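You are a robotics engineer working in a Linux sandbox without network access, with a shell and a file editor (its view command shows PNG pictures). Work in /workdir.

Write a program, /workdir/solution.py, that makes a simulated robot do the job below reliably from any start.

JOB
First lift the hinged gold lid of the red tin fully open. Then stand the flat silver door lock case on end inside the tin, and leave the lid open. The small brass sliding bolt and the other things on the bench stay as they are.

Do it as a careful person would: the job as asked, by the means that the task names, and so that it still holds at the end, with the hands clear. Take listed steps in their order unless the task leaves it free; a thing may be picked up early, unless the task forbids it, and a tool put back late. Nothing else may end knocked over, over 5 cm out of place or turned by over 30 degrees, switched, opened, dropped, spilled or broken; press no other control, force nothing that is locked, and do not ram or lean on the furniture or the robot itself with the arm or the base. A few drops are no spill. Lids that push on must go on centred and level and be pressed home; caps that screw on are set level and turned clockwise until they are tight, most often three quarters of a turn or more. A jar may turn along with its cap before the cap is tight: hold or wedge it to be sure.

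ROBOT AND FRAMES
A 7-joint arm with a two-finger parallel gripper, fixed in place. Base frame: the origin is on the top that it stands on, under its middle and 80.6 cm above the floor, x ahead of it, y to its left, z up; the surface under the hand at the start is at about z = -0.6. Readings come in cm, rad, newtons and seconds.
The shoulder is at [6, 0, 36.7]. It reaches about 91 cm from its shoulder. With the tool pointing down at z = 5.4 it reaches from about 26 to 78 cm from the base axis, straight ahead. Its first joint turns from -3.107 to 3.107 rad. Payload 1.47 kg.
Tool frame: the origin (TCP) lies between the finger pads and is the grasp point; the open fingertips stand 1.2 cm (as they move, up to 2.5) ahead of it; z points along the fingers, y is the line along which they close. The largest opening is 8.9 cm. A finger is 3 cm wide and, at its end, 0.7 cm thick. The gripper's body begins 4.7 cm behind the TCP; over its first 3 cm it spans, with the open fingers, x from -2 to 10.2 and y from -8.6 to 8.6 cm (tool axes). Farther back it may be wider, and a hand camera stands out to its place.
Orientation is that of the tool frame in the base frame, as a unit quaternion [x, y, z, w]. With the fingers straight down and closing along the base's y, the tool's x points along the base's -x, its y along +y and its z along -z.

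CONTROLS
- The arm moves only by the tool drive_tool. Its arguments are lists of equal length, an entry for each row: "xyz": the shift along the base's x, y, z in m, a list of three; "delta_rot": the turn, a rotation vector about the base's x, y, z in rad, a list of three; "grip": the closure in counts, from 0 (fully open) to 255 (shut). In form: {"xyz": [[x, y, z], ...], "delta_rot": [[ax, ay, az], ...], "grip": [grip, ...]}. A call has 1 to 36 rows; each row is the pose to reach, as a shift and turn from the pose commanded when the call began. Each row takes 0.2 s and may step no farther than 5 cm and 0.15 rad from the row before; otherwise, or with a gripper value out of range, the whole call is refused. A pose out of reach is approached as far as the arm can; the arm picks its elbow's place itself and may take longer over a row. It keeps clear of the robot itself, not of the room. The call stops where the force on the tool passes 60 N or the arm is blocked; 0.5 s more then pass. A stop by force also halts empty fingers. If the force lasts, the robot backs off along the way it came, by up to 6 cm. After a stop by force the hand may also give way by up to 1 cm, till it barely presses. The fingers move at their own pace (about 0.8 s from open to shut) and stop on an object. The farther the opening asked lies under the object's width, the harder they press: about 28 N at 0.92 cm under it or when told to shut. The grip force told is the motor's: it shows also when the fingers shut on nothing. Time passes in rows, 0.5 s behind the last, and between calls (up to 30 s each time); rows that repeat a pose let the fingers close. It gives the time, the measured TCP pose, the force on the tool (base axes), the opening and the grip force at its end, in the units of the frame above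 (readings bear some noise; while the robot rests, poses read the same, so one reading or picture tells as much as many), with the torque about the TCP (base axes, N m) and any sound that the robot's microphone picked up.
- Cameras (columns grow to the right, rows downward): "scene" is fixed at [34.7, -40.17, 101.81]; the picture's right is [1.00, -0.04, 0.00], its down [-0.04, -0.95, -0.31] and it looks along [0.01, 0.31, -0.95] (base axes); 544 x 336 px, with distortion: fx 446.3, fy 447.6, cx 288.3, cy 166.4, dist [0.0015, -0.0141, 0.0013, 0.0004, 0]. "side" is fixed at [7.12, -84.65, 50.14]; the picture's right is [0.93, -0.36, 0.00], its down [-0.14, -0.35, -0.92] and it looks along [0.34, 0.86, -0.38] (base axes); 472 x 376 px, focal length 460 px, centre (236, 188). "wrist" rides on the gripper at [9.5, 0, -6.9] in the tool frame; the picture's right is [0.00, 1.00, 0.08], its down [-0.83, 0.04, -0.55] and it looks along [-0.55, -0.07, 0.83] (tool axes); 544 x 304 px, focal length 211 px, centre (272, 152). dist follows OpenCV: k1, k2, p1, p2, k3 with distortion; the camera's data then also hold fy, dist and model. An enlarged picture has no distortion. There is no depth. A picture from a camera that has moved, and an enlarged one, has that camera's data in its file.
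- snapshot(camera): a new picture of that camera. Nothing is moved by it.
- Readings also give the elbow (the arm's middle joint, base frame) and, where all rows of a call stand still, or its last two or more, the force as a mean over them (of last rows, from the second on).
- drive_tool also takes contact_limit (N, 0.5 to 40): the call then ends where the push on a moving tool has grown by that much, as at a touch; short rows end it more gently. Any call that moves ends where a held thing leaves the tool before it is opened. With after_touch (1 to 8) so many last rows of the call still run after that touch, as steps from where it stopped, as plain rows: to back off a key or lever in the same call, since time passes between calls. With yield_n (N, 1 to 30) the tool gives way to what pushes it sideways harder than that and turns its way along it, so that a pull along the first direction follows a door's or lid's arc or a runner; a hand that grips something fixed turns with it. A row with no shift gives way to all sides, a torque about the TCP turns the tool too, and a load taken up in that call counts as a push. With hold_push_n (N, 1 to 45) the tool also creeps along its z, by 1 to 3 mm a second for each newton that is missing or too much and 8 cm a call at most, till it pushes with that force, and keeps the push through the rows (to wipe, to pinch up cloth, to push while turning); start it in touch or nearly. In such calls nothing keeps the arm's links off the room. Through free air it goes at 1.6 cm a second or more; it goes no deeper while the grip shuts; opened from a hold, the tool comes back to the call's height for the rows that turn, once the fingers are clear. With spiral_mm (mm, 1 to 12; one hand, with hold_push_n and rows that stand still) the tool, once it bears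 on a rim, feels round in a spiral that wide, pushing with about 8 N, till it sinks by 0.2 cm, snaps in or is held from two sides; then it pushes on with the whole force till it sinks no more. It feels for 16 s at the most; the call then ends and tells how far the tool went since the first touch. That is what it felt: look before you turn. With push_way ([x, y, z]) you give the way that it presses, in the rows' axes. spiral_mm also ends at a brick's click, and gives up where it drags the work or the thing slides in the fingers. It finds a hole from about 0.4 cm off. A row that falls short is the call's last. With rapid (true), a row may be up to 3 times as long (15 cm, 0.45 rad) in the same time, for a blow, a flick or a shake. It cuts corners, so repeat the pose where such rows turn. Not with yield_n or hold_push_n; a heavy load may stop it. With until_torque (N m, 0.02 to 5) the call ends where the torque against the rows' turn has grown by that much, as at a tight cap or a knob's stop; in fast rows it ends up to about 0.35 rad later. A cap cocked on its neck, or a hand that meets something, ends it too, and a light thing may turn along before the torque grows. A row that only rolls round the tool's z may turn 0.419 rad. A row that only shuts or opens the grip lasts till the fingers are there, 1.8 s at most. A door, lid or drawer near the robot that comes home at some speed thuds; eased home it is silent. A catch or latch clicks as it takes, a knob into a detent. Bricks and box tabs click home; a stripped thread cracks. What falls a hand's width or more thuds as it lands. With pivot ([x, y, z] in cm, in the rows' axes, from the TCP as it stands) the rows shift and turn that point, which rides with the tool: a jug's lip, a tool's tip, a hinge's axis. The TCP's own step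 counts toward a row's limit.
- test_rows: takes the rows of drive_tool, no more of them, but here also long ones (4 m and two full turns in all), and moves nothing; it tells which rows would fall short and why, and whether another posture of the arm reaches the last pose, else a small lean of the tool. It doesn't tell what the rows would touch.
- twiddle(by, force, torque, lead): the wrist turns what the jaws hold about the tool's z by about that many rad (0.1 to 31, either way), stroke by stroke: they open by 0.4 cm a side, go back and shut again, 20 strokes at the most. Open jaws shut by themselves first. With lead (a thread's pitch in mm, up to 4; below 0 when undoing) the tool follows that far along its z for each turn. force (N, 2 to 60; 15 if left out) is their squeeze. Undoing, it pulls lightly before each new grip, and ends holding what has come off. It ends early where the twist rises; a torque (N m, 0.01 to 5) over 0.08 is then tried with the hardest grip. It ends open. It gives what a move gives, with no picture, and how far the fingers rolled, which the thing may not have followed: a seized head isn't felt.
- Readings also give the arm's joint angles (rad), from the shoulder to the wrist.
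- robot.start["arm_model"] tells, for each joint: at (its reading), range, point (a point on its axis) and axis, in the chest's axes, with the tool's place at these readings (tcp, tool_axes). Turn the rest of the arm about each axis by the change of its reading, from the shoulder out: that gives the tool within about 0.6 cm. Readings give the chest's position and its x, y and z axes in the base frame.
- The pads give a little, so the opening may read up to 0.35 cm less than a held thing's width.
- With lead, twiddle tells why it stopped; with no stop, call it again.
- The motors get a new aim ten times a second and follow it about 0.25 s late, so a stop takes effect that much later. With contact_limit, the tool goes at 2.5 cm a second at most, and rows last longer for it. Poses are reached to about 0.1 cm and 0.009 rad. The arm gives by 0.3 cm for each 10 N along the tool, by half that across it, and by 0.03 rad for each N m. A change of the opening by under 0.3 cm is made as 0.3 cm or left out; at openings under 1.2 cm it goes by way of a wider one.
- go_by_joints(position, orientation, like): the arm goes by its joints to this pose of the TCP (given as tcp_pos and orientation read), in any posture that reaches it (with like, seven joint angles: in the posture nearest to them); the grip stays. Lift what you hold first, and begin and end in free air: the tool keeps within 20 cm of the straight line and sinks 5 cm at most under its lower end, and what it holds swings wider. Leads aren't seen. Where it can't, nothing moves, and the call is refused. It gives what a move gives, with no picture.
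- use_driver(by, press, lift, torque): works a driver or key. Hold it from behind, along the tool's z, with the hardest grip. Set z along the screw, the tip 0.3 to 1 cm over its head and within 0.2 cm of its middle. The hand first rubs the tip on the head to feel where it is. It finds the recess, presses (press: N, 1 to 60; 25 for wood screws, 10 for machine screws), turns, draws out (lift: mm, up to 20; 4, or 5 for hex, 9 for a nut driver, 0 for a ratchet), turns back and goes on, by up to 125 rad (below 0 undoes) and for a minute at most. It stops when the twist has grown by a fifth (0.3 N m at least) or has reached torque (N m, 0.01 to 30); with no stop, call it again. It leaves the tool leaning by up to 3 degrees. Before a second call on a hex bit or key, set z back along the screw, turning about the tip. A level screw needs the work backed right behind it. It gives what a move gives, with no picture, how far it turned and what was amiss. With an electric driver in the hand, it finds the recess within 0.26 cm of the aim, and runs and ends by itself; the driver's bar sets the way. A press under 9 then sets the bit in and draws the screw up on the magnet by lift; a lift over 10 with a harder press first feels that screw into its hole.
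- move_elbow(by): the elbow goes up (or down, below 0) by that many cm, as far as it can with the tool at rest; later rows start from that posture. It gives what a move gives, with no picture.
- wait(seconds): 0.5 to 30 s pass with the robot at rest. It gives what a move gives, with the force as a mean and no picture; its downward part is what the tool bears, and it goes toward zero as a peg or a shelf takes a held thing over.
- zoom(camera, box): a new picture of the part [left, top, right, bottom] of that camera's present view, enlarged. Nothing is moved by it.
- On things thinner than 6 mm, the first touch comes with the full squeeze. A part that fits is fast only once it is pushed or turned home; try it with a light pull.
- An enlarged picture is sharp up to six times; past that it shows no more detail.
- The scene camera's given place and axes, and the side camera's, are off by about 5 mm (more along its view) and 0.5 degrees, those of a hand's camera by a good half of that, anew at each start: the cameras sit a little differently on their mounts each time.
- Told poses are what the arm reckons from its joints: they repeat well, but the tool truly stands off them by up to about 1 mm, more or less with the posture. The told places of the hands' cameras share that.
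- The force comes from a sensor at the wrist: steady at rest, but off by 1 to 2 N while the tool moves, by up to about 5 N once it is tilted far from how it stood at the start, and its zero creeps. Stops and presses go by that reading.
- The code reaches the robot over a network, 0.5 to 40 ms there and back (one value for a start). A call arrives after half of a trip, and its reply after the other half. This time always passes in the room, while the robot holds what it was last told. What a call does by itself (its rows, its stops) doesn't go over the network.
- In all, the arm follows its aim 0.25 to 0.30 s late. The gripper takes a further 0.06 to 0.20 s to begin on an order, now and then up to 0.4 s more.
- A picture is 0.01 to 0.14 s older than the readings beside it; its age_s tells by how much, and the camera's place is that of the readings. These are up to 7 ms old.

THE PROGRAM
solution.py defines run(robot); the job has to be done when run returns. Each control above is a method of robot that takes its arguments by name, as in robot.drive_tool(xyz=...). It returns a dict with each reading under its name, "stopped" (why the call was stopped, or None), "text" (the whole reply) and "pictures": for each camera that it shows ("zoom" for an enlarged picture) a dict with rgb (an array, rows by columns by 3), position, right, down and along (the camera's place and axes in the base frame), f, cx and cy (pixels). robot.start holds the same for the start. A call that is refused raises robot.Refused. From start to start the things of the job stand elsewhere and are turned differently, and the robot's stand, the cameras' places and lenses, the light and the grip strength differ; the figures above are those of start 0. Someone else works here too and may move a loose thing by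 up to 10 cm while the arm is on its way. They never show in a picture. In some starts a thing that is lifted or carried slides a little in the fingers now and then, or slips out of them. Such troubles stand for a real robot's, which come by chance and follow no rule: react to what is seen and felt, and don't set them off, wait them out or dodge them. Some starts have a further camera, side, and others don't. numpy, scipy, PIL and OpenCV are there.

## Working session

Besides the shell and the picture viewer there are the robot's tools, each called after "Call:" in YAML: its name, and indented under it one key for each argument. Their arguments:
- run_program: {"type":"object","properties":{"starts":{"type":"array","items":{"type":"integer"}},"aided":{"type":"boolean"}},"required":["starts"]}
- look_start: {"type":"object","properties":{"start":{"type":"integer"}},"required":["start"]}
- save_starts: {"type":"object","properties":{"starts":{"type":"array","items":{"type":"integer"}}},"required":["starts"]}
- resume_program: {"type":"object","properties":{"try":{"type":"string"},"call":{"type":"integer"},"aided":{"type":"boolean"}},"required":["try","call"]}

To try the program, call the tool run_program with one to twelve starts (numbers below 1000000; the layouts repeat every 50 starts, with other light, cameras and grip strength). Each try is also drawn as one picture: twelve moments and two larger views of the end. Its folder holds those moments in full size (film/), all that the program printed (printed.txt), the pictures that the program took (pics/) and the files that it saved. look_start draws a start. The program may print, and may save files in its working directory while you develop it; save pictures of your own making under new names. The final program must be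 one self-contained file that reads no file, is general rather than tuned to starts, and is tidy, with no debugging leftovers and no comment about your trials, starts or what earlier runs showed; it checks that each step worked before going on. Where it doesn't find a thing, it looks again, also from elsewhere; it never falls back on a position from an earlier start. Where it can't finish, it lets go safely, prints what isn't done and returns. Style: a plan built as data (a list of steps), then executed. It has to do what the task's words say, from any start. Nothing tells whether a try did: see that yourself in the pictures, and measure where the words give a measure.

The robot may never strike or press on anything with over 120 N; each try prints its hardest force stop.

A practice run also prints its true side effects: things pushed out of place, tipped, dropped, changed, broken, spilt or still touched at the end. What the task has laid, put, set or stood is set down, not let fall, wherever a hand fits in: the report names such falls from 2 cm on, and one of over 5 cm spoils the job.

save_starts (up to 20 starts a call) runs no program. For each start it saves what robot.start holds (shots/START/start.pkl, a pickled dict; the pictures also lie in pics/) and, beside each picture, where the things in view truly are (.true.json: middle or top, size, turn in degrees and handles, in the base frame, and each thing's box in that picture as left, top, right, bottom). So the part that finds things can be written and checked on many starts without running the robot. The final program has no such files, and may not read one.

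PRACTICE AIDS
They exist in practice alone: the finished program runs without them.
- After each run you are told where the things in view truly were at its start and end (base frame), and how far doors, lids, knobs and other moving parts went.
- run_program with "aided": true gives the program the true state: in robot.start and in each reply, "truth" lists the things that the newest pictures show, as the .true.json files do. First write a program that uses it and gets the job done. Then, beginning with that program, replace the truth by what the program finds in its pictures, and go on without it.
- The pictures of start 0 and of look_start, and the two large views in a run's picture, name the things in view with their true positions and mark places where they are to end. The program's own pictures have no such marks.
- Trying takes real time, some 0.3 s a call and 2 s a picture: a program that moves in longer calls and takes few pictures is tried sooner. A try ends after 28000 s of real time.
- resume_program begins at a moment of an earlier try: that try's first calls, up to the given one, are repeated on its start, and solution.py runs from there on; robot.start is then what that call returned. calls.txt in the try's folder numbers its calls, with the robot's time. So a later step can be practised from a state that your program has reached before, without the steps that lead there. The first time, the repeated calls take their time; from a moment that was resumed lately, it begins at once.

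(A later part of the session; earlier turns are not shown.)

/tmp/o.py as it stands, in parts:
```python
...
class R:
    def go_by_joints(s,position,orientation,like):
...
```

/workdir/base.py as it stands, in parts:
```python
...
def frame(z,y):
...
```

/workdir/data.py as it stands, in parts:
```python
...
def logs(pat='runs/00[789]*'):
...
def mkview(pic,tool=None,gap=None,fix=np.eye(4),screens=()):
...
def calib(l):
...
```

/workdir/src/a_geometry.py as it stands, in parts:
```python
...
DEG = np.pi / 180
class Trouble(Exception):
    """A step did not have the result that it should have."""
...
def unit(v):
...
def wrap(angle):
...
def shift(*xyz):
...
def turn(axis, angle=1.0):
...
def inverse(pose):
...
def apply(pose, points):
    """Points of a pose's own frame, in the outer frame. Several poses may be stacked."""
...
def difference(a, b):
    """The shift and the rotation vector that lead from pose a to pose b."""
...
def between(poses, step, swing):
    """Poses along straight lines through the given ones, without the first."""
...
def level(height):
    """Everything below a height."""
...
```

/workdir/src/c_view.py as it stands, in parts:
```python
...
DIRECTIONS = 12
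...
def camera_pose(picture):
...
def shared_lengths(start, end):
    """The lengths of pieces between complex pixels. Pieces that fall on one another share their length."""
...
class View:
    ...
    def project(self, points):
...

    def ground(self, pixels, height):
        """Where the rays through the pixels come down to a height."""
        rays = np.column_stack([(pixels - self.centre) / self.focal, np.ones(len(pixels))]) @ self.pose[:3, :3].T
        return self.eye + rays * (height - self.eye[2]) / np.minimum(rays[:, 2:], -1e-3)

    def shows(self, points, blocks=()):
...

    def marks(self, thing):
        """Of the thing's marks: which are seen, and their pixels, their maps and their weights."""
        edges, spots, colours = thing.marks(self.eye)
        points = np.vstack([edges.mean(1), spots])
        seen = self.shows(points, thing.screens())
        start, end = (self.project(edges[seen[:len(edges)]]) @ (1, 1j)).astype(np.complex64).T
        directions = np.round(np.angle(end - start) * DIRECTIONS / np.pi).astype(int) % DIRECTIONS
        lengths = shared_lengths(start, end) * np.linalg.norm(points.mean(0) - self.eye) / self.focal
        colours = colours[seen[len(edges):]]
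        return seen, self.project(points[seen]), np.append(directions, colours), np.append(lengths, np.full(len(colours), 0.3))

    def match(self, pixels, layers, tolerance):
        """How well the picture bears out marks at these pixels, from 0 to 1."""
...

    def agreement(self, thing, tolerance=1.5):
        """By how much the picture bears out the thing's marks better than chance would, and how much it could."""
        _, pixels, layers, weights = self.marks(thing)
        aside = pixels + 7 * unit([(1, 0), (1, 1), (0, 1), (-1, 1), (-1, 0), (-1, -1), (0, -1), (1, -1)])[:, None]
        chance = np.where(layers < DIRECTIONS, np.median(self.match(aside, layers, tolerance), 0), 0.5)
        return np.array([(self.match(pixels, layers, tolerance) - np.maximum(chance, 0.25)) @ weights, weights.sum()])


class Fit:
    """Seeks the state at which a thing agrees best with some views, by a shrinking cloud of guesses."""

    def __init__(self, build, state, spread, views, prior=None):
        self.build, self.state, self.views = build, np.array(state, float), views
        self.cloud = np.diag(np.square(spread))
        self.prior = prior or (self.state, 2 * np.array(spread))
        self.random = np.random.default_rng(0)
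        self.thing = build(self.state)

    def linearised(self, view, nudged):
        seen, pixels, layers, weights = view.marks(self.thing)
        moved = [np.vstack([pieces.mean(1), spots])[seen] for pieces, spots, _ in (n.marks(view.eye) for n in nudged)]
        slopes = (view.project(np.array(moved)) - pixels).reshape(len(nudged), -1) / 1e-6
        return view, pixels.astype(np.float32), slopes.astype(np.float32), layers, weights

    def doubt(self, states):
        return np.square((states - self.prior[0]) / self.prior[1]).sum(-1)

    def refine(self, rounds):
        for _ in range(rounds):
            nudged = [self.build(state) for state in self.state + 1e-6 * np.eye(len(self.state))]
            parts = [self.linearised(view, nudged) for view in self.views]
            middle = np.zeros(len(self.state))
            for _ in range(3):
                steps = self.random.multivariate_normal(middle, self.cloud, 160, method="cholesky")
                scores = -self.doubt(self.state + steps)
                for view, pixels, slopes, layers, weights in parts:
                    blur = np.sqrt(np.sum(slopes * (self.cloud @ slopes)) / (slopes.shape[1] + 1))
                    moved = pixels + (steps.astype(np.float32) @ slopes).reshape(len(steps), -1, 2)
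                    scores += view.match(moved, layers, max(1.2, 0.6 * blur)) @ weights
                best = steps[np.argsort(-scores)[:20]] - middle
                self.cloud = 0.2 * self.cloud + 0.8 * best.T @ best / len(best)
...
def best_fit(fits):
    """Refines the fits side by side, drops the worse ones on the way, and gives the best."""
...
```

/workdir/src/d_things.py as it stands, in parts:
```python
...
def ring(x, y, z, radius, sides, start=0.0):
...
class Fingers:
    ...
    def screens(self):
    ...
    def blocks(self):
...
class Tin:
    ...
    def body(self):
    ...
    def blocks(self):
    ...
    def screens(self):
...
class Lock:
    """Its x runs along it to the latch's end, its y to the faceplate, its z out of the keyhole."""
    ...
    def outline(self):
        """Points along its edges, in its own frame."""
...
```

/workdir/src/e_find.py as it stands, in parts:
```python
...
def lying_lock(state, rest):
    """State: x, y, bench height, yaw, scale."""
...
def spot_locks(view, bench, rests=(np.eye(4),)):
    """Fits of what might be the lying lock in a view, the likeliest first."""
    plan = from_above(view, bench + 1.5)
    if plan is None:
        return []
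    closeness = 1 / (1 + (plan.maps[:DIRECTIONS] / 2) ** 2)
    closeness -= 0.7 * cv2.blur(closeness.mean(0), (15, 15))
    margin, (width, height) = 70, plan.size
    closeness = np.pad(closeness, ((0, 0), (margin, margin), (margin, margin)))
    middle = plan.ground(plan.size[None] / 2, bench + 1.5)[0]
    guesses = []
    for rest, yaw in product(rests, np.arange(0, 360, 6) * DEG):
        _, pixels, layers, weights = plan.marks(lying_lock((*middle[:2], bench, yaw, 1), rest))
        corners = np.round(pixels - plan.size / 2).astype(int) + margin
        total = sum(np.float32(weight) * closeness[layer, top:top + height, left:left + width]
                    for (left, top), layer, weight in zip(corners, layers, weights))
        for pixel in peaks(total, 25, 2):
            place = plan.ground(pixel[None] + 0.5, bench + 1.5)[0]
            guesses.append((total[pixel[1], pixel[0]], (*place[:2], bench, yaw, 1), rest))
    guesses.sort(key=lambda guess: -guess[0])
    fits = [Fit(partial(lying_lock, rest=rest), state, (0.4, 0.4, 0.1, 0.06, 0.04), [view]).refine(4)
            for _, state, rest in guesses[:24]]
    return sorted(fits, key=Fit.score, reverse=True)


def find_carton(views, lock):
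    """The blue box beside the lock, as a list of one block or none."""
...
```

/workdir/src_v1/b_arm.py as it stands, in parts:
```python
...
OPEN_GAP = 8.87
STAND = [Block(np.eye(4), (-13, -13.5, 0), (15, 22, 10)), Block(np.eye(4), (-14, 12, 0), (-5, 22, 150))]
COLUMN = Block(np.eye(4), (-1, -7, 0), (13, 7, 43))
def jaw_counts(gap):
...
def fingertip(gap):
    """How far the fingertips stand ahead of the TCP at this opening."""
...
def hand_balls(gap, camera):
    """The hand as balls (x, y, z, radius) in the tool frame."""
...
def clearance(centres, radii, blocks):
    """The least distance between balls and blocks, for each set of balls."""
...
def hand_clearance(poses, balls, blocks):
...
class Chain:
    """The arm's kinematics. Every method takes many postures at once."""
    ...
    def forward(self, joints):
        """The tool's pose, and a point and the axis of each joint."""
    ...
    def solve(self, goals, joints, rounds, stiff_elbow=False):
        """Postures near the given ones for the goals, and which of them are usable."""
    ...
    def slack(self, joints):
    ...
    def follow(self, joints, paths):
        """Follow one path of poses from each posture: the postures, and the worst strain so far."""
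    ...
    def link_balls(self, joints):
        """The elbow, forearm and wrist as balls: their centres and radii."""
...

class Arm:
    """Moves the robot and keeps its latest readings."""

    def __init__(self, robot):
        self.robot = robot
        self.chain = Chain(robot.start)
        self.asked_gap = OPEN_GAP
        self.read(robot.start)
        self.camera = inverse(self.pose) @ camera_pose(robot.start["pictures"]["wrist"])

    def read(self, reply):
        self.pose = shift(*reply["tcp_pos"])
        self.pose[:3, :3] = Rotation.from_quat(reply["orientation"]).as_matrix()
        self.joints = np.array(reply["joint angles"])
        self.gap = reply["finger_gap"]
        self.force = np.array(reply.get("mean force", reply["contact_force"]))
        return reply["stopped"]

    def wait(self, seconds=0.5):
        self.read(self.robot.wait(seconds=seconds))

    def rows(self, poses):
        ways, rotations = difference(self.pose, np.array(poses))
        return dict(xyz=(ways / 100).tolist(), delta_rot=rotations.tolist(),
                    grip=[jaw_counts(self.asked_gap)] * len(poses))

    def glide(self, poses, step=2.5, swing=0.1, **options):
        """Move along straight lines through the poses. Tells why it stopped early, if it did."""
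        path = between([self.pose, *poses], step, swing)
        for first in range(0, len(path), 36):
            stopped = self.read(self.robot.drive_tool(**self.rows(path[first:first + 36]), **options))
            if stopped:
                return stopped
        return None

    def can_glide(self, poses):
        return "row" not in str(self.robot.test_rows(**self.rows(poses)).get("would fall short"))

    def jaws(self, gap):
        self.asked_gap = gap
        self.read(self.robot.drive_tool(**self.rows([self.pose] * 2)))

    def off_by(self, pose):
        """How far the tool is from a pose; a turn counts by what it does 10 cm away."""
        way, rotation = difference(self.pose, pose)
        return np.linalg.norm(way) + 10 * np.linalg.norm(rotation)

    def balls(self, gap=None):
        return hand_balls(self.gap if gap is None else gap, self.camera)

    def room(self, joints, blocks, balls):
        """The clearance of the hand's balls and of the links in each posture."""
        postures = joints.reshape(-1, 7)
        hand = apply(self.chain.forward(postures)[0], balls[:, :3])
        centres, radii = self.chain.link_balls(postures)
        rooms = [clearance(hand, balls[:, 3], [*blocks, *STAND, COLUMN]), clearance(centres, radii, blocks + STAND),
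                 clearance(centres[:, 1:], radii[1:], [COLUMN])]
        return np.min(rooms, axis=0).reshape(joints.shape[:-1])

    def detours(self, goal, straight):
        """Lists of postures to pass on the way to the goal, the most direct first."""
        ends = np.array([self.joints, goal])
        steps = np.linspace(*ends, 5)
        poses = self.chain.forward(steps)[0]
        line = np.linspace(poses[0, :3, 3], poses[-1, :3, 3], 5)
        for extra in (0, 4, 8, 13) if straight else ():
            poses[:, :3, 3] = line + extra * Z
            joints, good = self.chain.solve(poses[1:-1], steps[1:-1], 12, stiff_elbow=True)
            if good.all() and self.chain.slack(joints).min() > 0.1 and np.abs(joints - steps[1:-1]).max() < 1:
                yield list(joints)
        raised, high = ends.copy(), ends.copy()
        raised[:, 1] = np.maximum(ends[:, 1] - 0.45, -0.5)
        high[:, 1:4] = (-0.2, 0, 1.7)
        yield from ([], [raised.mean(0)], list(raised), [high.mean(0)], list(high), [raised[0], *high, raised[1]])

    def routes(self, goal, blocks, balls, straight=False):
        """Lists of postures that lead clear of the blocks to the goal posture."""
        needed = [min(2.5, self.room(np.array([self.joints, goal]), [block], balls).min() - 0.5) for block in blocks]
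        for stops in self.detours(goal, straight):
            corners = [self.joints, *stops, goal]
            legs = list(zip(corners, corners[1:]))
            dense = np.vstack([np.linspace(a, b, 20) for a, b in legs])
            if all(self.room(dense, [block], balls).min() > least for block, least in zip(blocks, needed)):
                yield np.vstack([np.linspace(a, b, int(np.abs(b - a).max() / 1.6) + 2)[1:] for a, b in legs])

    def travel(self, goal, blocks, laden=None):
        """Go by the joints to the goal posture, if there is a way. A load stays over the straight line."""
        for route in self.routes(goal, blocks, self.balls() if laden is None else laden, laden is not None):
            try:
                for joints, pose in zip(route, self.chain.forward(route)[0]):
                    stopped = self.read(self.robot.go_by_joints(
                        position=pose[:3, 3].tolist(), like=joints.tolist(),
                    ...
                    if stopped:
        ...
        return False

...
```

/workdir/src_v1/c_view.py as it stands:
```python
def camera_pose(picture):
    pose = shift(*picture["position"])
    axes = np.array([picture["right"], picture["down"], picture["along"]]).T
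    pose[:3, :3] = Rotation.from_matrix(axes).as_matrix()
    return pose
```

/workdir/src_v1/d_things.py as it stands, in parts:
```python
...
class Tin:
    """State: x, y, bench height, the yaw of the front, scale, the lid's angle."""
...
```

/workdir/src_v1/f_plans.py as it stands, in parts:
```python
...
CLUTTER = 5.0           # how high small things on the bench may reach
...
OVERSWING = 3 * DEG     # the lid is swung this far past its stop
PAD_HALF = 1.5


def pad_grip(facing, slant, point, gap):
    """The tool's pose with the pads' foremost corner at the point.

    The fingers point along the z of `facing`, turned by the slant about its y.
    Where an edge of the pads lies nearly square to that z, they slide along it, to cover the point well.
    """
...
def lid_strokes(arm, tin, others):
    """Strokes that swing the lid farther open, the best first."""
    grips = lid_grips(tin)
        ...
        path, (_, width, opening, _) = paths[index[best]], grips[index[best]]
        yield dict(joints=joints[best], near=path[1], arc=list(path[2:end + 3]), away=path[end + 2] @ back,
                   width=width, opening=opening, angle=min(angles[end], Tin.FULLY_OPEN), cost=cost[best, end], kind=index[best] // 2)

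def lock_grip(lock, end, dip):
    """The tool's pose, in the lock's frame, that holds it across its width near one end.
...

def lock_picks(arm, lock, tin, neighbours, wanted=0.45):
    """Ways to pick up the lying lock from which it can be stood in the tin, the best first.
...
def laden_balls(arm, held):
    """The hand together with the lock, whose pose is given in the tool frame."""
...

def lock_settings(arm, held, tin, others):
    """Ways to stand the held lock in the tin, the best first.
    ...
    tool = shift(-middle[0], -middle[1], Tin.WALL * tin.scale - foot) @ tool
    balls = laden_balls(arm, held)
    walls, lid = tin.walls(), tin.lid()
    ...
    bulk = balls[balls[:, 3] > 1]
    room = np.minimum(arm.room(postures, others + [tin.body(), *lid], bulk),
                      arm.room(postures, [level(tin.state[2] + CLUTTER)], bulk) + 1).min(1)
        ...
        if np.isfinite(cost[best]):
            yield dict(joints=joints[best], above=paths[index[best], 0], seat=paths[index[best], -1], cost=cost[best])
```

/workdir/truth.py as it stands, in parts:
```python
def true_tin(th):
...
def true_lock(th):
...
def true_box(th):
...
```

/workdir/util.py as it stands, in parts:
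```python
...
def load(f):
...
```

```bash
cd /workdir && python - <<'EOF'
s=open('src/c_view.py').read()
s=s.replace("lengths = shared_lengths(start, end) * np.linalg.norm(points.mean(0) - self.eye) / self.focal","lengths = shared_lengths(start, end) / self.density(points.mean(0))")
s=s.replace('''    def ground(self''','''    def density(self, point):
        """Pixels to the cm at a point."""
        return self.focal / max((point - self.eye) @ self.pose[:3, 2], 5)

    def ground(self''')
a=s.index("    def agreement");b=s.index("class Fit")
s=s[:a]+'''    def agreement(self, thing, tolerance=1.5, slack=0):
        """By how much the picture bears out the thing's marks better than chance would, and the marks' whole weight.

        The marks may shift together by the slack, in pixels.
        """
        _, pixels, layers, weights = self.marks(thing)
        shifted = pixels + np.array(list(product(range(-slack, slack + 1), repeat=2)))[:, None]
        pixels = shifted[np.argmax(self.match(shifted, layers, tolerance) @ weights)]
        aside = pixels + 7 * unit([(1, 0), (1, 1), (0, 1), (-1, 1), (-1, 0), (-1, -1), (0, -1), (1, -1)])[:, None]
        chance = np.where(layers < DIRECTIONS, np.median(self.match(aside, layers, tolerance), 0), 0.5)
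        return np.array([(self.match(pixels, layers, tolerance) - np.maximum(chance, 0.25)) @ weights, weights.sum()])


'''+s[b:]
open('src/c_view.py','w').write(s)
s=open('src/e_find.py').read()
s+='''def held_lock(state, gripped, pivot):
    """State: the shift and the turn about the pivot by which it has slipped in the fingers."""
    return Lock(pivot @ shift(*state[:3]) @ turn(state[3:]) @ inverse(pivot) @ gripped.pose, gripped.scale)


def fit_held(view, tool, load):
    build = partial(held_lock, gripped=Lock(tool @ load.pose, load.scale), pivot=tool @ shift(-0.8, 0, fingertip(load.width) - 0.8))
    prior = np.zeros(6), np.array([1.5, 0.2, 1.5, 0.05, 0.8, 0.05])
    return best_fit(Fit(build, (slide, 0, slide, 0, droop * DEG, 0), (0.4, 0.1, 0.4, 0.015, 0.08, 0.015), [view], prior)
                    for droop in range(-60, 21, 10) for slide in (0, 0.6))


'''
open('src/e_find.py','w').write(s)
EOF
cat > /tmp/d3.py <<'EOF'
exec(open('data.py').read())
ims=[];rng=np.random.default_rng(0)
for n,l in logs('runs/00[89]*'):
    if len(l)<10:continue
    fix=calib(l);print(n)
    es=[e for e in l if e['tag']=='lock'][:2];th=es[1]['th'];L=true_lock(th);B=th['large screw box']
    vs=[mkview(e['pic'],e['tool'],e['gap'],fix,true_tin(th).blocks()) for e in es];t=time.time();f=find_carton(vs,L)
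    print('  box',f.state[:2]-B['centre'][:2],'%.1f'%(wrap(2*(f.state[3]-B['yaw']*DEG))/2/DEG),f.state[4:]-B['size'],[v.agreement(f.thing) for v in vs],'%.1fs'%(time.time()-t))
    for e in l:
        if e['tag'] in('near','low','hover','above'):
            scr=[]
            if e['tag']=='above':scr=Lock(e['tool']@load.pose,load.scale).screens()
            v=mkview(e['pic'],e['tool'],e['gap'],fix,scr);T=true_tin(e['th']);L=true_lock(e['th'])
            mk=(lambda d:Tin(T.state+[*d,0,0,0,0])) if e['tag'] in('near','above') else lambda d:Lock(shift(*d,0)@L.pose,L.scale)
            sh=lambda d:(lambda a:a[0]/max(a[1],15))(v.agreement(mk(d),2,5))
            print('  ',e['tag'],v.agreement(mk((0,0)),2,5),'%.2f'%sh((0,0)),np.array([max(sh(r*np.array([np.cos(a),np.sin(a)])) for a in np.arange(12)*np.pi/6) for r in(.7,1.5,3,5)]),end='')
            if e['tag']=='low':load=Lock(inverse(shift(0,0,-4)@e['tool'])@L.pose,L.scale)
        if e['tag'] in('held','above'):
            v=mkview(e['pic'],e['tool'],e['gap'],fix);t=time.time();f=fit_held(v,e['tool'],load)
            print('\n  ',e['tag'],f.state*[1,1,1,57,57,57],v.agreement(f.thing),apply(f.thing.pose,(0,0,1.1*load.scale))-e['th']['lock case']['centre'],'%.1fs'%(time.time()-t),end='')
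    print()
EOF
python /tmp/d3.py
```

```text
008_start10
  box [ 0.03 -0.19] 0.8 [-0.21 -0.54  0.04] [array([21.82, 61.46]), array([ 62.06, 107.74])] 0.5s
   near [15.41 49.39] 0.31 [0.33 0.36 0.18 0.07]   hover [34.57 77.52] 0.45 [0.46 0.2  0.11 0.08]   low [32.9 79.7] 0.41 [0.28 0.14 0.09 0.02]   hover [35.43 77.52] 0.46 [0.45 0.19 0.12 0.04]   low [33.8  85.83] 0.39 [ 0.25  0.1   0.05 -0.03]
   held [-0.08 -0.04  0.15  0.12  0.22  0.32] [32.51 75.52] [-0.02  0.1  -0.17] 0.1s   above [ 7.01 32.03] 0.22 [0.27 0.18 0.07 0.07]
   above [-0.25 -0.05  0.25 -1.11  0.68 -0.32] [31.27 75.62] [ 0.11  0.26 -0.02] 0.1s
009_start0
  box [0.08 0.52] 0.0 [ 0.23  0.52 -0.39] [array([22.6 , 58.15]), array([51.68, 98.05])] 0.5s
   near [ 46.4 100.9] 0.46 [ 0.44  0.21  0.11 -0.02]   hover [30.68 68.14] 0.45 [0.47 0.22 0.12 0.07]   low [31.72 73.9 ] 0.43 [0.36 0.15 0.09 0.05]
   held [ 0.24  0.03  0.02  1.59 -0.47  3.67] [31.17 70.66] [ 0.   -0.04 -0.31] 0.1s   above [22.45 55.04] 0.41 [0.42 0.28 0.17 0.02]
   above [-0.15  0.05  0.18 -0.25  3.47  1.89] [32.98 71.24] [ 0.24  0.13 -0.08] 0.1s
009_start24
  box [-0.07 -0.34] 0.5 [-0.29 -0.67  0.17] [array([ 50.51, 103.39]), array([38.6 , 86.45])] 0.5s
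   near [19.84 64.39] 0.31 [0.38 0.42 0.14 0.19]   hover [36.82 76.35] 0.48 [0.49 0.23 0.13 0.07]   low [33.06 85.57] 0.39 [0.33 0.09 0.06 0.02]
   held [-0.17 -0.01  0.3   0.03  0.87  0.18] [37.04 77.93] [-0.01  0.07 -0.19] 0.1s   above [19.44 65.68] 0.30 [0.33 0.24 0.1  0.06]
   above [-0.24 -0.02  0.37 -0.47  1.47 -0.31] [34.46 78.01] [ 0.08  0.26 -0.16] 0.1s
009_start27
  box [-0.08 -0.2 ] -0.4 [-0.1  -0.52  0.07] [array([35.2 , 66.77]), array([43.36, 74.5 ])] 0.4s
   near [ 49.22 120.72] 0.41 [0.33 0.18 0.18 0.08]   hover [39.29 78.53] 0.50 [0.51 0.24 0.15 0.04]   low [20.55 58.6 ] 0.35 [0.31 0.14 0.12 0.14]   hover [36.01 80.25] 0.45 [0.47 0.22 0.13 0.1 ]   low [33.38 84.96] 0.39 [0.23 0.08 0.05 0.05]
   held [ -0.5   -0.04   0.87  -0.22 -69.37   3.2 ] [23.57 52.44] [ 0.05  0.02 -0.46] 0.1s   above [12.3  33.11] 0.37 [0.35 0.3  0.23 0.14]
   above [-0.15  0.03  0.74  1.89 -4.76  2.2 ] [29.56 76.77] [-0.01  0.06  0.09] 0.1s
009_start28
  box [-0.1  -0.15] 0.2 [-0.12 -0.43  0.02] [array([19.35, 53.42]), array([55.07, 96.35])] 0.4s
   near [22.01 37.43] 0.59 [ 0.33  0.34 -0.02 -0.07]   hover [31.05 66.72] 0.47 [0.5  0.21 0.06 0.04]   low [33.95 74.27] 0.46 [0.37 0.15 0.01 0.02]
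   held [ 0.43 -0.05 -0.3  -0.43  0.22 -2.52] [19.21 73.18] [-0.07  0.13 -0.11] 0.2s   above [18.68 55.21] 0.34 [ 0.36  0.18  0.11 -0.02]
   above [ 0.81  0.03 -0.4   0.5  -2.6  -2.43] [21.61 73.25] [-0.04 -0.11  0.01] 0.2s
009_start3
  box [-0.07 -0.02] 0.1 [ 0.04 -0.5   0.07] [array([28.19, 58.95]), array([44.09, 95.6 ])] 0.5s
   near [25.25 42.06] 0.60 [ 0.37  0.33 -0.01 -0.06]   hover [38.58 76.56] 0.50 [0.49 0.25 0.13 0.05]   low [22.11 67.03] 0.33 [0.31 0.08 0.08 0.06]   hover [35.95 76.57] 0.47 [0.47 0.22 0.12 0.03]   low [35.08 85.72] 0.41 [ 0.33  0.13  0.03 -0.  ]
   held [-0.33  0.02  0.16 -0.55  0.85 -0.26] [31.23 77.92] [ 0.   -0.02 -0.3 ] 0.1s   above [24.23 62.7 ] 0.39 [0.4  0.21 0.01 0.19]
   above [-0.34 -0.02  0.19 -1.37  1.8  -0.47] [31.98 78.11] [-0.14  0.07 -0.15] 0.1s
009_start37
  box [-0.23 -0.12] 0.0 [-0.08 -0.59  0.08] [array([37.83, 78.76]), array([41.76, 67.78])] 0.4s
   near [42.2  92.02] 0.46 [ 0.39  0.18  0.12 -0.01]   near [22.3 51.5] 0.43 [0.33 0.34 0.15 0.08]   hover [29.88 65.64] 0.46 [0.47 0.24 0.12 0.07]   low [18.64 46.01] 0.41 [0.38 0.15 0.11 0.14]   hover [31.22 65.75] 0.47 [0.5  0.24 0.13 0.07]   low [29.79 73.96] 0.40 [0.24 0.11 0.06 0.02]
   held [-0.17 -0.07  0.02  0.33  0.62 -0.06] [30.53 67.65] [-0.07  0.07 -0.08] 0.1s   above [ 9.14 22.51] 0.41 [0.53 0.3  0.1  0.17]
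   above [-0.11 -0.03 -0.05 -0.05  0.12 -0.35] [29.18 65.01] [-0.   -0.05 -0.01] 0.1s
```

```bash
cd /workdir && python - <<'EOF'
s=open('src/c_view.py').read()
a=s.index("    def marks");
s=s[:a]+'''    def agreement(self, thing, tolerance=1.5):
        """By how much the picture bears out the thing's marks better than chance would, and the marks' whole weight."""
        marks = Marks(self, thing)
        aside = marks.pixels + np.array(ring(0, 0, 0, 7 * marks.grain, 8))[1:, None, :2]
        chance = np.where(marks.layers < DIRECTIONS, np.median(marks.match(aside, tolerance), 0), 0.5)
        gain = marks.match(marks.pixels, tolerance) - np.maximum(chance, 0.25)
        return np.array([gain @ marks.weights, marks.weights.sum()])


class Marks:
    """The pieces of edge and the coloured spots of a thing that a view should show. An edge weighs its length."""

    def __init__(self, view, thing):
        edges, spots, colours = thing.marks(view.eye)
        points = np.vstack([edges.mean(1), spots])
        self.view, self.seen = view, view.shows(points, thing.screens())
        self.pixels = view.project(points[self.seen])
        start, end = (view.project(edges[self.seen[:len(edges)]]) @ (1, 1j)).astype(np.complex64).T
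        colours, density = colours[self.seen[len(edges):]], view.density(points.mean(0))
        self.layers = np.append(np.round(np.angle(end - start) * DIRECTIONS / np.pi).astype(int) % DIRECTIONS, colours)
        self.weights = np.append(shared_lengths(start, end) / density, np.full(len(colours), 0.3))
        self.grain = max(density / 9, 1)

    def motion(self, thing):
        """How far the pixels move when the thing is this one instead."""
        edges, spots, _ = thing.marks(self.view.eye)
        return (self.view.project(np.vstack([edges.mean(1), spots])[self.seen]) - self.pixels).ravel()

    def match(self, pixels, tolerance):
        """How well the picture bears out the marks if they lie at these pixels, from 0 to 1."""
        column, row = np.moveaxis(np.clip(pixels.astype(np.int32), 0, self.view.size - 1), -1, 0)
        return 1 / (1 + (self.view.maps[self.layers, row, column] / np.float32(tolerance * self.grain)) ** 2)


class Fit:
    """Seeks the state at which a thing agrees best with some views, by a shrinking cloud of guesses."""

    def __init__(self, build, state, spread, views, prior=None):
        self.build, self.state, self.views = build, np.array(state, float), views
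        self.cloud = np.diag(np.square(spread))
        self.prior = prior or (self.state, 2 * np.array(spread))
        self.random = np.random.default_rng(0)
        self.thing = build(self.state)

    def doubt(self, states):
        return np.square((states - self.prior[0]) / self.prior[1]).sum(-1)

    def refine(self, rounds):
        for _ in range(rounds):
            nudged = [self.build(state) for state in self.state + 1e-6 * np.eye(len(self.state))]
            shown = [Marks(view, self.thing) for view in self.views]
            slopes = [np.array([marks.motion(thing) for thing in nudged]) / 1e-6 for marks in shown]
            middle = np.zeros(len(self.state))
            for _ in range(3):
                steps = self.random.multivariate_normal(middle, self.cloud, 160, method="cholesky")
                scores = -self.doubt(self.state + steps)
                for marks, slope in zip(shown, slopes):
                    blur = np.sqrt(np.sum(slope * (self.cloud @ slope)) / (slope.shape[1] + 1)) / marks.grain
                    pixels = marks.pixels + (steps @ slope).reshape(len(steps), -1, 2)
                    scores += marks.match(pixels, max(1.2, 0.6 * blur)) @ marks.weights
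                best = steps[np.argsort(-scores)[:20]] - middle
                self.cloud = 0.2 * self.cloud + 0.8 * best.T @ best / len(best)
                middle = middle + best.mean(0)
            self.state = self.state + middle
            self.thing = self.build(self.state)
        return self

    def score(self, tolerance=1.5):
        return sum(view.agreement(self.thing, tolerance)[0] for view in self.views) - self.doubt(self.state)

    def share(self):
        """The agreement for each cm of edge. It is about a half for the right thing and under a quarter by chance."""
        gain, weight = np.sum([view.agreement(self.thing) for view in self.views], 0)
        return gain / max(weight, 20)


def best_fit(fits):
    """Refines the fits side by side, drops the worse ones on the way, and gives the best."""
    fits = list(fits)
    for tolerance in (3, 2, 1.5):
        fits.sort(key=lambda fit: -fit.refine(2).score(tolerance))
        fits = fits[:max(len(fits) // 3, 3)]
    return max(fits, key=lambda fit: fit.refine(3).score())


'''
s=s.replace("        colours, density = colours[self.seen[len(edges):]], view.density(points.mean(0))","        colours = colours[self.seen[len(edges):]]\n        density = view.density(np.average(points, 0, self.seen + 1e-6))")
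open('src/c_view.py','w').write(s)
s=open('src/e_find.py').read()
s=s.replace("(slide, 0, slide, 0, droop * DEG, 0)","(-slide, 0, slide, 0, droop * DEG, 0)").replace("for slide in (0, 0.6)","for slide in (-0.3, 0.2, 0.7)")
open('src/e_find.py','w').write(s)
s=open('/tmp/d3.py').read()
a=s.index("            mk=(lambda");b=s.index("            if e['tag']=='low'")
s=s[:a]+'''            def sh(d):
                if e['tag'] in('near','above'):x=T.state+[*d,0,0,0,0];f=Fit(Tin,x,(.2,.2,.1,.01,.003,.015),[v]).refine(5)
                else:x=np.array([*(L.pose[:2,3]+d),L.pose[2,3],np.arctan2(L.pose[1,0],L.pose[0,0]),L.scale]);f=Fit(partial(lying_lock,rest=np.eye(4)),x,(.2,.2,.1,.015,.004),[v]).refine(5)
                return f.share(),np.linalg.norm((f.state-x)[:3])
            ok=lambda r:r[0]*(r[1]<.5)
            print('  ',e['tag'],np.array(sh((0,0))),np.array([max(ok(sh(r*np.array([np.cos(a),np.sin(a)]))) for a in np.arange(12)*np.pi/6) for r in(1.5,3)]),end='')
'''+s[b:]
s=s.replace("    print('  box'","    0 and print('  box'").replace("print('\\n  ',e['tag'],f.state","print('\\n  ',e['tag'],f.state").replace("v.agreement(f.thing),apply","'%.2f'%f.share(),apply")
open('/tmp/d3.py','w').write(s)
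EOF
python /tmp/d3.py
```

```text
008_start10
   near [0.35 0.17] [0.41 0.15]   hover [0.53 0.13] [0.19 0.13]   low [0.5  0.07] [0.27 0.16]   hover [0.53 0.06] [0.22 0.  ]   low [0.5  0.09] [0.2  0.15]
   held [-0.08 -0.03  0.15  0.19  0.22  0.36] 0.54 [-0.02  0.09 -0.18] 0.2s   above [0.41 0.19] [0.41 0.18]
   above [-0.18 -0.02  0.19 -1.04 -0.04 -0.42] 0.52 [ 0.08  0.24 -0.04] 0.2s
009_start0
   near [0.52 0.06] [0.24 0.14]   hover [0.48 0.12] [0.19 0.1 ]   low [0.48 0.18] [0.03 0.1 ]
   held [0.18 0.02 0.08 0.57 0.37 2.71] 0.46 [ 0.02 -0.05 -0.32] 0.2s   above [0.43 0.11] [0.19 0.12]
   above [-0.14  0.04  0.27 -0.23  3.08  1.86] 0.55 [ 0.29  0.15 -0.18] 0.2s
009_start24
   near [0.34 0.06] [0.37 0.31]   hover [0.54 0.09] [0.19 0.16]   low [0.49 0.1 ] [0.23 0.15]
   held [-0.18 -0.02  0.3   0.36  1.08  0.57] 0.54 [-0.01  0.07 -0.17] 0.2s   above [0.37 0.28] [0.25 0.09]
   above [-0.25 -0.02  0.36 -0.27  1.52 -0.26] 0.55 [ 0.09  0.26 -0.15] 0.2s
009_start27
   near [0.42 0.09] [0.2  0.19]   hover [0.56 0.19] [0.28 0.03]   low [0.43 0.21] [0.18 0.13]   hover [0.54 0.14] [0.26 0.16]   low [0.47 0.11] [0.17 0.13]
   held [ -0.49  -0.05   0.87  -0.33 -69.35   3.16] 0.50 [ 0.06  0.02 -0.46] 0.2s   above [0.52 0.17] [0.47 0.32]
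   above [-0.14  0.01  0.74  1.33 -4.85  1.79] 0.46 [-0.01  0.06  0.09] 0.2s
009_start28
   near [0.67 0.14] [0.38 0.08]   hover [0.54 0.13] [0.25 0.  ]   low [0.53 0.11] [0.26 0.  ]
   held [ 0.86  0.04 -0.53  0.1  -3.52 -3.17] 0.46 [-0.07  0.09  0.07] 0.2s   above [0.37 0.17] [0.11 0.  ]
   above [ 0.21  0.07  0.04 -0.1   3.04 -3.37] 0.49 [ 0.02  0.14 -0.16] 0.2s
009_start3
   near [0.69 0.15] [0.42 0.04]   hover [0.56 0.12] [ 0.2 -0. ]   low [0.45 0.21] [0.17 0.16]   hover [0.55 0.14] [ 0.21 -0.  ]   low [0.51 0.18] [0.27 0.  ]
   held [-0.33  0.01  0.14  0.1   1.    0.45] 0.53 [ 0.   -0.01 -0.28] 0.2s   above [0.44 0.1 ] [0.   0.03]
   above [-0.3  -0.04  0.09  0.35  1.18  1.12] 0.50 [-0.11  0.08 -0.09] 0.2s
009_start37
   near [0.52 0.13] [0.15 0.12]   near [0.44 0.13] [0.35 0.21]   hover [0.55 0.09] [0.22 0.13]   low [0.49 0.13] [0.2  0.13]   hover [0.54 0.15] [0.24 0.15]   low [0.49 0.1 ] [0.18 0.11]
   held [-0.17 -0.06 -0.02  0.32  0.47 -0.08] 0.52 [-0.09  0.07 -0.06] 0.2s   above [0.43 0.12] [0.24 0.03]
   above [-0.11 -0.02 -0.05  0.11  0.01 -0.41] 0.53 [-0.   -0.05 -0.01] 0.2s
```

```bash
cd /workdir && python - <<'EOF'
s=open('src/b_arm.py').read()
a=s.index("class Arm:")
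s=s[:a]+'''class Arm:
    """Moves the robot and keeps its latest readings. Its load is the held lock, posed in the tool frame."""

    def __init__(self, robot):
        self.robot = robot
        self.chain = Chain(robot.start)
        self.asked_gap = OPEN_GAP
        self.load, self.load_swings = None, False
        self.read(robot.start)
        self.camera = inverse(self.pose) @ camera_pose(robot.start["pictures"]["wrist"])

    def read(self, reply):
        self.pose = shift(*reply["tcp_pos"])
        self.pose[:3, :3] = Rotation.from_quat(reply["orientation"]).as_matrix()
        self.joints = np.array(reply["joint angles"])
        self.gap = reply["finger_gap"]
        self.force = np.array(reply.get("mean force", reply["contact_force"]))
        self.torque = np.array(reply["ft_torque"])
        return reply["stopped"]

    def wait(self, seconds=0.5):
        self.read(self.robot.wait(seconds=seconds))

    def rows(self, poses):
        ways, rotations = difference(self.pose, np.array(poses))
        return dict(xyz=(ways / 100).tolist(), delta_rot=rotations.tolist(),
                    grip=[jaw_counts(self.asked_gap)] * len(poses))

    def glide(self, poses, step=2.0, swing=0.08, **options):
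        """Move along straight lines through the poses. Tells why it stopped early, if it did."""
        path = between([self.pose, *poses], step, swing)
        for first in range(0, len(path), 36):
            stopped = self.read(self.robot.drive_tool(**self.rows(path[first:first + 36]), **options))
            if stopped:
                return stopped
        return None

    def feel(self, goal, step=0.3, limit=4):
        """Creep towards the goal till a touch stops the hand twice at one place. Gives the distance left."""
        left = np.inf
        for _ in range(5):
            stopped = self.glide([goal], step, 0.03, contact_limit=limit)
            before, left = left, np.linalg.norm(difference(self.pose, goal)[0])
            if not stopped or before - left < 0.2:
                break
        return left

    def can_glide(self, poses):
        return "row" not in str(self.robot.test_rows(**self.rows(poses)).get("would fall short"))

    def jaws(self, gap):
        self.asked_gap = gap
        self.read(self.robot.drive_tool(**self.rows([self.pose] * 2)))

    def balls(self, gap=None, load=None):
        """The hand as balls in the tool frame, with its load. A loose load counts in every attitude."""
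        balls, load = hand_balls(self.gap if gap is None else gap, self.camera), load or self.load
        if load is None:
            return balls
        droops = np.arange(-75, 76, 25) * DEG if self.load_swings and gap is None else [0]
        points = np.vstack([apply(turn(Y, droop) @ load.pose, load.outline()) for droop in droops])
        return np.vstack([balls, np.column_stack([points, np.zeros(len(points))])])

    def room(self, joints, blocks, balls):
        """The clearance of the hand's balls and of the links in each posture."""
        postures = joints.reshape(-1, 7)
        hand = apply(self.chain.forward(postures)[0], balls[:, :3])
        centres, radii = self.chain.link_balls(postures)
        rooms = [clearance(hand, balls[:, 3], [*blocks, *STAND, COLUMN]), clearance(centres, radii, blocks + STAND),
                 clearance(centres[:, 1:], radii[1:], [COLUMN])]
        return np.min(rooms, axis=0).reshape(joints.shape[:-1])

    def detours(self, goal):
        """Lists of postures to pass on the way to the goal, the most direct first. A load keeps over the straight line."""
        ends = np.array([self.joints, goal])
        steps = np.linspace(*ends, 5)
        poses = self.chain.forward(steps)[0]
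        line = np.linspace(poses[0, :3, 3], poses[-1, :3, 3], 5)
        for extra in (0, 4, 8, 13) if self.load and np.ptp(ends, axis=0).max() > 0.5 else ():
            poses[:, :3, 3] = line + extra * Z
            joints, good = self.chain.solve(poses[1:-1], steps[1:-1], 12, stiff_elbow=True)
            if good.all() and self.chain.slack(joints).min() > 0.1 and np.abs(joints - steps[1:-1]).max() < 1:
                yield list(joints)
        raised, high = ends.copy(), ends.copy()
        raised[:, 1] = np.maximum(ends[:, 1] - 0.45, -0.5)
        high[:, 1:4] = (-0.2, 0, 1.7)
        yield from ([], [raised.mean(0)], list(raised), [high.mean(0)], list(high), [raised[0], *high, raised[1]])

    def routes(self, goal, blocks):
        """Lists of postures that lead clear of the blocks to the goal posture."""
        balls = self.balls()
        at_ends = [self.room(np.array([self.joints, goal]), [block], balls).min() for block in blocks]
        needed = [min(2.5, room - np.clip(room / 3, 0.15, 0.5)) for room in at_ends]
        for stops in self.detours(goal):
            corners = [self.joints, *stops, goal]
            legs = list(zip(corners, corners[1:]))
            dense = np.vstack([np.linspace(a, b, 20) for a, b in legs])
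            if all(self.room(dense, [block], balls).min() > least for block, least in zip(blocks, needed)):
                yield np.vstack([np.linspace(a, b, int(np.abs(b - a).max() / 1.6) + 2)[1:] for a, b in legs])

    def travel(self, goal, blocks):
        """Go by the joints to the goal posture, if there is a way."""
        for route in self.routes(goal, blocks):
            for passed, (joints, pose) in enumerate(zip(route, self.chain.forward(route)[0])):
                try:
                    stopped = self.read(self.robot.go_by_joints(
                        position=pose[:3, 3].tolist(), like=joints.tolist(),
                        orientation=Rotation.from_matrix(pose[:3, :3]).as_quat().tolist()))
                except self.robot.Refused:
                    break
                if stopped:
                    raise Trouble(f"the arm stopped on its way ({stopped})")
            else:
                return True
        return False

    def aim(self, target, sights, blocks, rolls=range(0, 360, 45)):
        """Point the wrist camera at the target, past the load. Sights are (azimuth, dip, distance), the best first."""
        goals, costs = [], []
        for (rank, (azimuth, dip, distance)), roll, aside in product(enumerate(sights), rolls, (-0.6, 0.6) if self.load else (0,)):
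            eye = shift(*target) @ turn(Z, azimuth) @ turn(Y, np.pi / 2 + dip) @ shift(0, 0, -distance)
            goals.append(eye @ turn(Z, (90 + roll) * DEG) @ turn(X, -0.15) @ turn(Y, aside) @ inverse(self.camera))
            costs.append(3.0 * rank)
        index, joints = self.chain.postures(goals)
        if len(index):
            cost = np.array(costs)[index] + self.chain.strain(joints) + np.abs(joints[:, 2])
            cost += 0.6 * np.linalg.norm(joints - self.joints, axis=1)
            cost[self.room(joints, blocks, self.balls()) < 2] = np.inf
            for best in np.argsort(cost)[:6]:
                if np.isfinite(cost[best]) and self.travel(joints[best], blocks):
                    return True
        return False


'''
s=s.replace("for passed, (joints, pose) in enumerate(zip(route, self.chain.forward(route)[0])):","for joints, pose in zip(route, self.chain.forward(route)[0]):")
open('src/b_arm.py','w').write(s)

s=open('src/f_plans.py').read()
s=s.replace('''PAD_HALF = 1.5
''','''PAD_HALF = 1.5
LOOSE, SNUG = 1.0, 0.5  # how much wider than the lock the jaws stand on their way, and just before they shut

# Each of these begins in a posture, from which the tool follows a path of poses.
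Stroke = namedtuple("Stroke", "cost joints path width opening angle")
Pick = namedtuple("Pick", "cost joints path lift")
Setting = namedtuple("Setting", "cost joints path")
''')
a=s.index("        yield dict(joints=joints[best], near");b=s.index("def lock_grip")
s=s[:a]+'''        yield Stroke(cost[best, end], joints[best], path[:end + 3], width, opening, angles[end])


'''+s[b:]
s=s.replace('''"""Strokes that swing the lid farther open, the best first."""''','''"""Strokes that swing the lid farther open, the best first. A path has two poses of approach, then the arc."""''')
a=s.index("def lock_picks");b=s.index("def lock_settings")
s=s[:a]+'''def best_rise(options, balls, tin, neighbours):
    """Of some (cost, pose), the one that can best be left upwards, straight or slanting: (cost, path)."""
    heights = np.array([0, 2, 4, 7, 10, 13])
    slants = [(0, 0, 0), *ring(0, 0, 0, 0.4, 6)[1:]]
    rises = np.array([[shift(*np.multiply(slant, max(height - 2, 0)) + height * Z) for height in heights] for slant in slants])
    paths = rises @ np.array([pose for _, pose in options])[:, None, None]
    costs = np.array([cost for cost, _ in options])[:, None] + np.linalg.norm(slants, axis=1)
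    for blocks, wanted, least in ((tin.blocks(), 1.2, 0.2), (neighbours, 0.45, -0.3)):
        room = hand_clearance(paths, balls, blocks + STAND)
        costs += 4 * np.maximum(wanted + 0.08 * heights - room, 0).max(-1)
        costs[room.min(-1) < least] = np.inf
    return costs.min(), paths.reshape(-1, len(heights), 4, 4)[np.argmin(costs)]


def lock_picks(arm, lock, tin, neighbours):
    """Ways to pick up the lying lock from which it can be stood in the tin, the best first.

    Where a neighbour leaves no room for the knuckles, the hand comes down leaning away from it,
    and then swings the lock's end aside on the bench while it straightens up.
    """
    opening = lock.width + LOOSE
    open_hand, shut_hand = (balls[balls[:, 3] > 0.45] for balls in (arm.balls(opening), arm.balls(lock.width + SNUG)))
    picks = []
    for end, dip in product((-1, 1), np.array([45, 40, 50, 55, 60, 68]) * DEG):
        grip = lock_grip(lock, end, dip)
        if not len(arm.chain.postures([lock.pose @ grip])[0]):
            continue
        spot = apply(grip, (-PAD_HALF, 0, fingertip(lock.width)))
        pivot, deeper = shift(-end * 2.8, 0, 0), shift(0, 0, fingertip(lock.width) - fingertip(opening))
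        entries, seats = [], []
        for lean in np.arange(-14, 15, 2) * DEG:
            foot = shift(*spot) @ shift(0, np.sign(lean) * (opening / 2 + 0.5), 0)
            entries.append((8 * abs(lean), lock.pose @ shift(0, -lean, 0) @ foot @ turn(X, -lean) @ inverse(foot) @ grip @ deeper))
            seats.append((8 * abs(lean), lock.pose @ pivot @ turn(Z, lean) @ inverse(pivot) @ grip))
        held = Lock(inverse(grip), lock.scale)
        corners = np.vstack([block.corners() for block in held.screens()])
        laden = np.vstack([shut_hand, np.column_stack([corners, np.full(len(corners), -0.8)])])
        (down_cost, down), (up_cost, up) = best_rise(entries, open_hand, tin, neighbours), best_rise(seats, laden, tin, neighbours)
        path = np.concatenate([down[::-1], up])
        _, joints = arm.chain.postures(path[:1])
        if np.isinf(down_cost + up_cost) or not len(joints):
            continue
        setting = next(lock_settings(arm, held, tin, neighbours), None)
        if setting is None:
            continue
        postures, strain = arm.chain.follow(joints, np.tile(path, (len(joints), 1, 1, 1)))
        blocks = neighbours + tin.blocks() + [level(tin.state[2] + CLUTTER)]
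        room = arm.room(postures, blocks, open_hand[open_hand[:, 3] > 3.9]).min(1)
        costs = 2 * abs(dip - 45 * DEG) + down_cost + up_cost + setting.cost + strain[:, -1] + 0.7 * np.abs(joints[:, 2])
        costs += np.where(room > 0.5, 3 / np.maximum(room, 0.5), np.inf)
        picks += [Pick(cost, posture, down[::-1], up) for posture, cost in zip(joints, costs) if np.isfinite(cost)]
    return sorted(picks, key=lambda pick: pick.cost)


'''+s[b:]
s=s.replace("balls = laden_balls(arm, held)","balls = arm.balls(held.width + SNUG, held)")
s=s.replace("""yield dict(joints=joints[best], above=paths[index[best], 0], seat=paths[index[best], -1], cost=cost[best])""","yield Setting(cost[best], joints[best], paths[index[best]])")
s=s.replace("others + [tin.body(), *lid]","others + tin.blocks()")
open('src/f_plans.py','w').write(s)
s=open('src/e_find.py').read()
s=s.replace("""        _, pixels, layers, weights = plan.marks(lying_lock((*middle[:2], bench, yaw, 1), rest))
        corners = np.round(pixels - plan.size / 2)""","""        marks = Marks(plan, lying_lock((*middle[:2], bench, yaw, 1), rest))
        corners = np.round(marks.pixels - plan.size / 2)""").replace("zip(corners, layers, weights)","zip(corners, marks.layers, marks.weights)")
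open('src/e_find.py','w').write(s)
EOF
cat > off1.py <<'EOF'
exec(open('data.py').read())
def layout(s):
    class r:start=pickle.load(open(f'shots/{s}/start.pkl','rb'))
    th={}
    for f in glob.glob(f'shots/{s}/pics/*.true.json'):
        for t in json.load(open(f))['things']: th[t['name']]=t
    for f in sorted(glob.glob(f'runs/*_start{s}/log.pkl'))[-1:]:
        for e in pickle.load(open(f,'rb'))[0]:
            for t in e['truth']: th.setdefault(t['name'],t)
    return Arm(r),th
def pinfo(p,lock):
    g=inverse(lock.pose)@p.path[-1];u=inverse(lock.pose)@p.lift[0]
    return f"end {np.sign(g[0,3]):.0f} dip {np.arcsin(abs(u[2,2]))/DEG:.0f} lean {np.arcsin(g[2,1])/DEG:.0f} swing {np.arcsin(u[0,1])/DEG:.0f} slant {np.linalg.norm((p.path[0]-p.path[-1])[:2,3]):.0f} {np.linalg.norm((p.lift[0]-p.lift[-1])[:2,3]):.0f} c{p.cost:.1f}"
if __name__=='__main__':
  for s in [int(a) for a in sys.argv[1:]] or range(40):
    A,th=layout(s);tin=true_tin(th);lock=true_lock(th);box=true_box(th)
    tin=Tin([*tin.state[:5],Tin.FULLY_OPEN]);t1=time.time()
    P=lock_picks(A,lock,tin,box)
    print(s,'box' if box else '',pinfo(P[0],lock) if P else 'NOPICK',len(P),'%.1f'%(time.time()-t1))
EOF
python off1.py 0 3 10 11 24 27 28 37 38 12 25 5
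```

```text
0 box end -1 dip 45 lean -8 swing 4 slant 0 0 c5.5 37 1.2
3 box end -1 dip 50 lean 0 swing 0 slant 0 0 c2.7 57 1.2
10 box end -1 dip 50 lean 0 swing 0 slant 0 0 c2.8 39 1.5
11 box end -1 dip 45 lean -10 swing 6 slant 0 0 c6.6 37 1.2
24 box end -1 dip 50 lean 0 swing 0 slant 0 0 c3.8 61 1.2
27 box end -1 dip 50 lean -14 swing 10 slant 0 0 c6.6 40 1.2
28 box end -1 dip 45 lean 0 swing -4 slant 4 4 c5.3 35 1.4
37 box end -1 dip 50 lean 0 swing 0 slant 0 0 c4.6 36 1.2
38 box end -1 dip 55 lean 0 swing 0 slant 0 0 c2.8 51 1.3
12  end -1 dip 45 lean 0 swing 0 slant 0 0 c3.1 34 1.1
25  end -1 dip 45 lean 0 swing 0 slant 0 0 c2.5 50 1.3
5  end -1 dip 45 lean 0 swing 0 slant 0 0 c2.6 56 1.3
```

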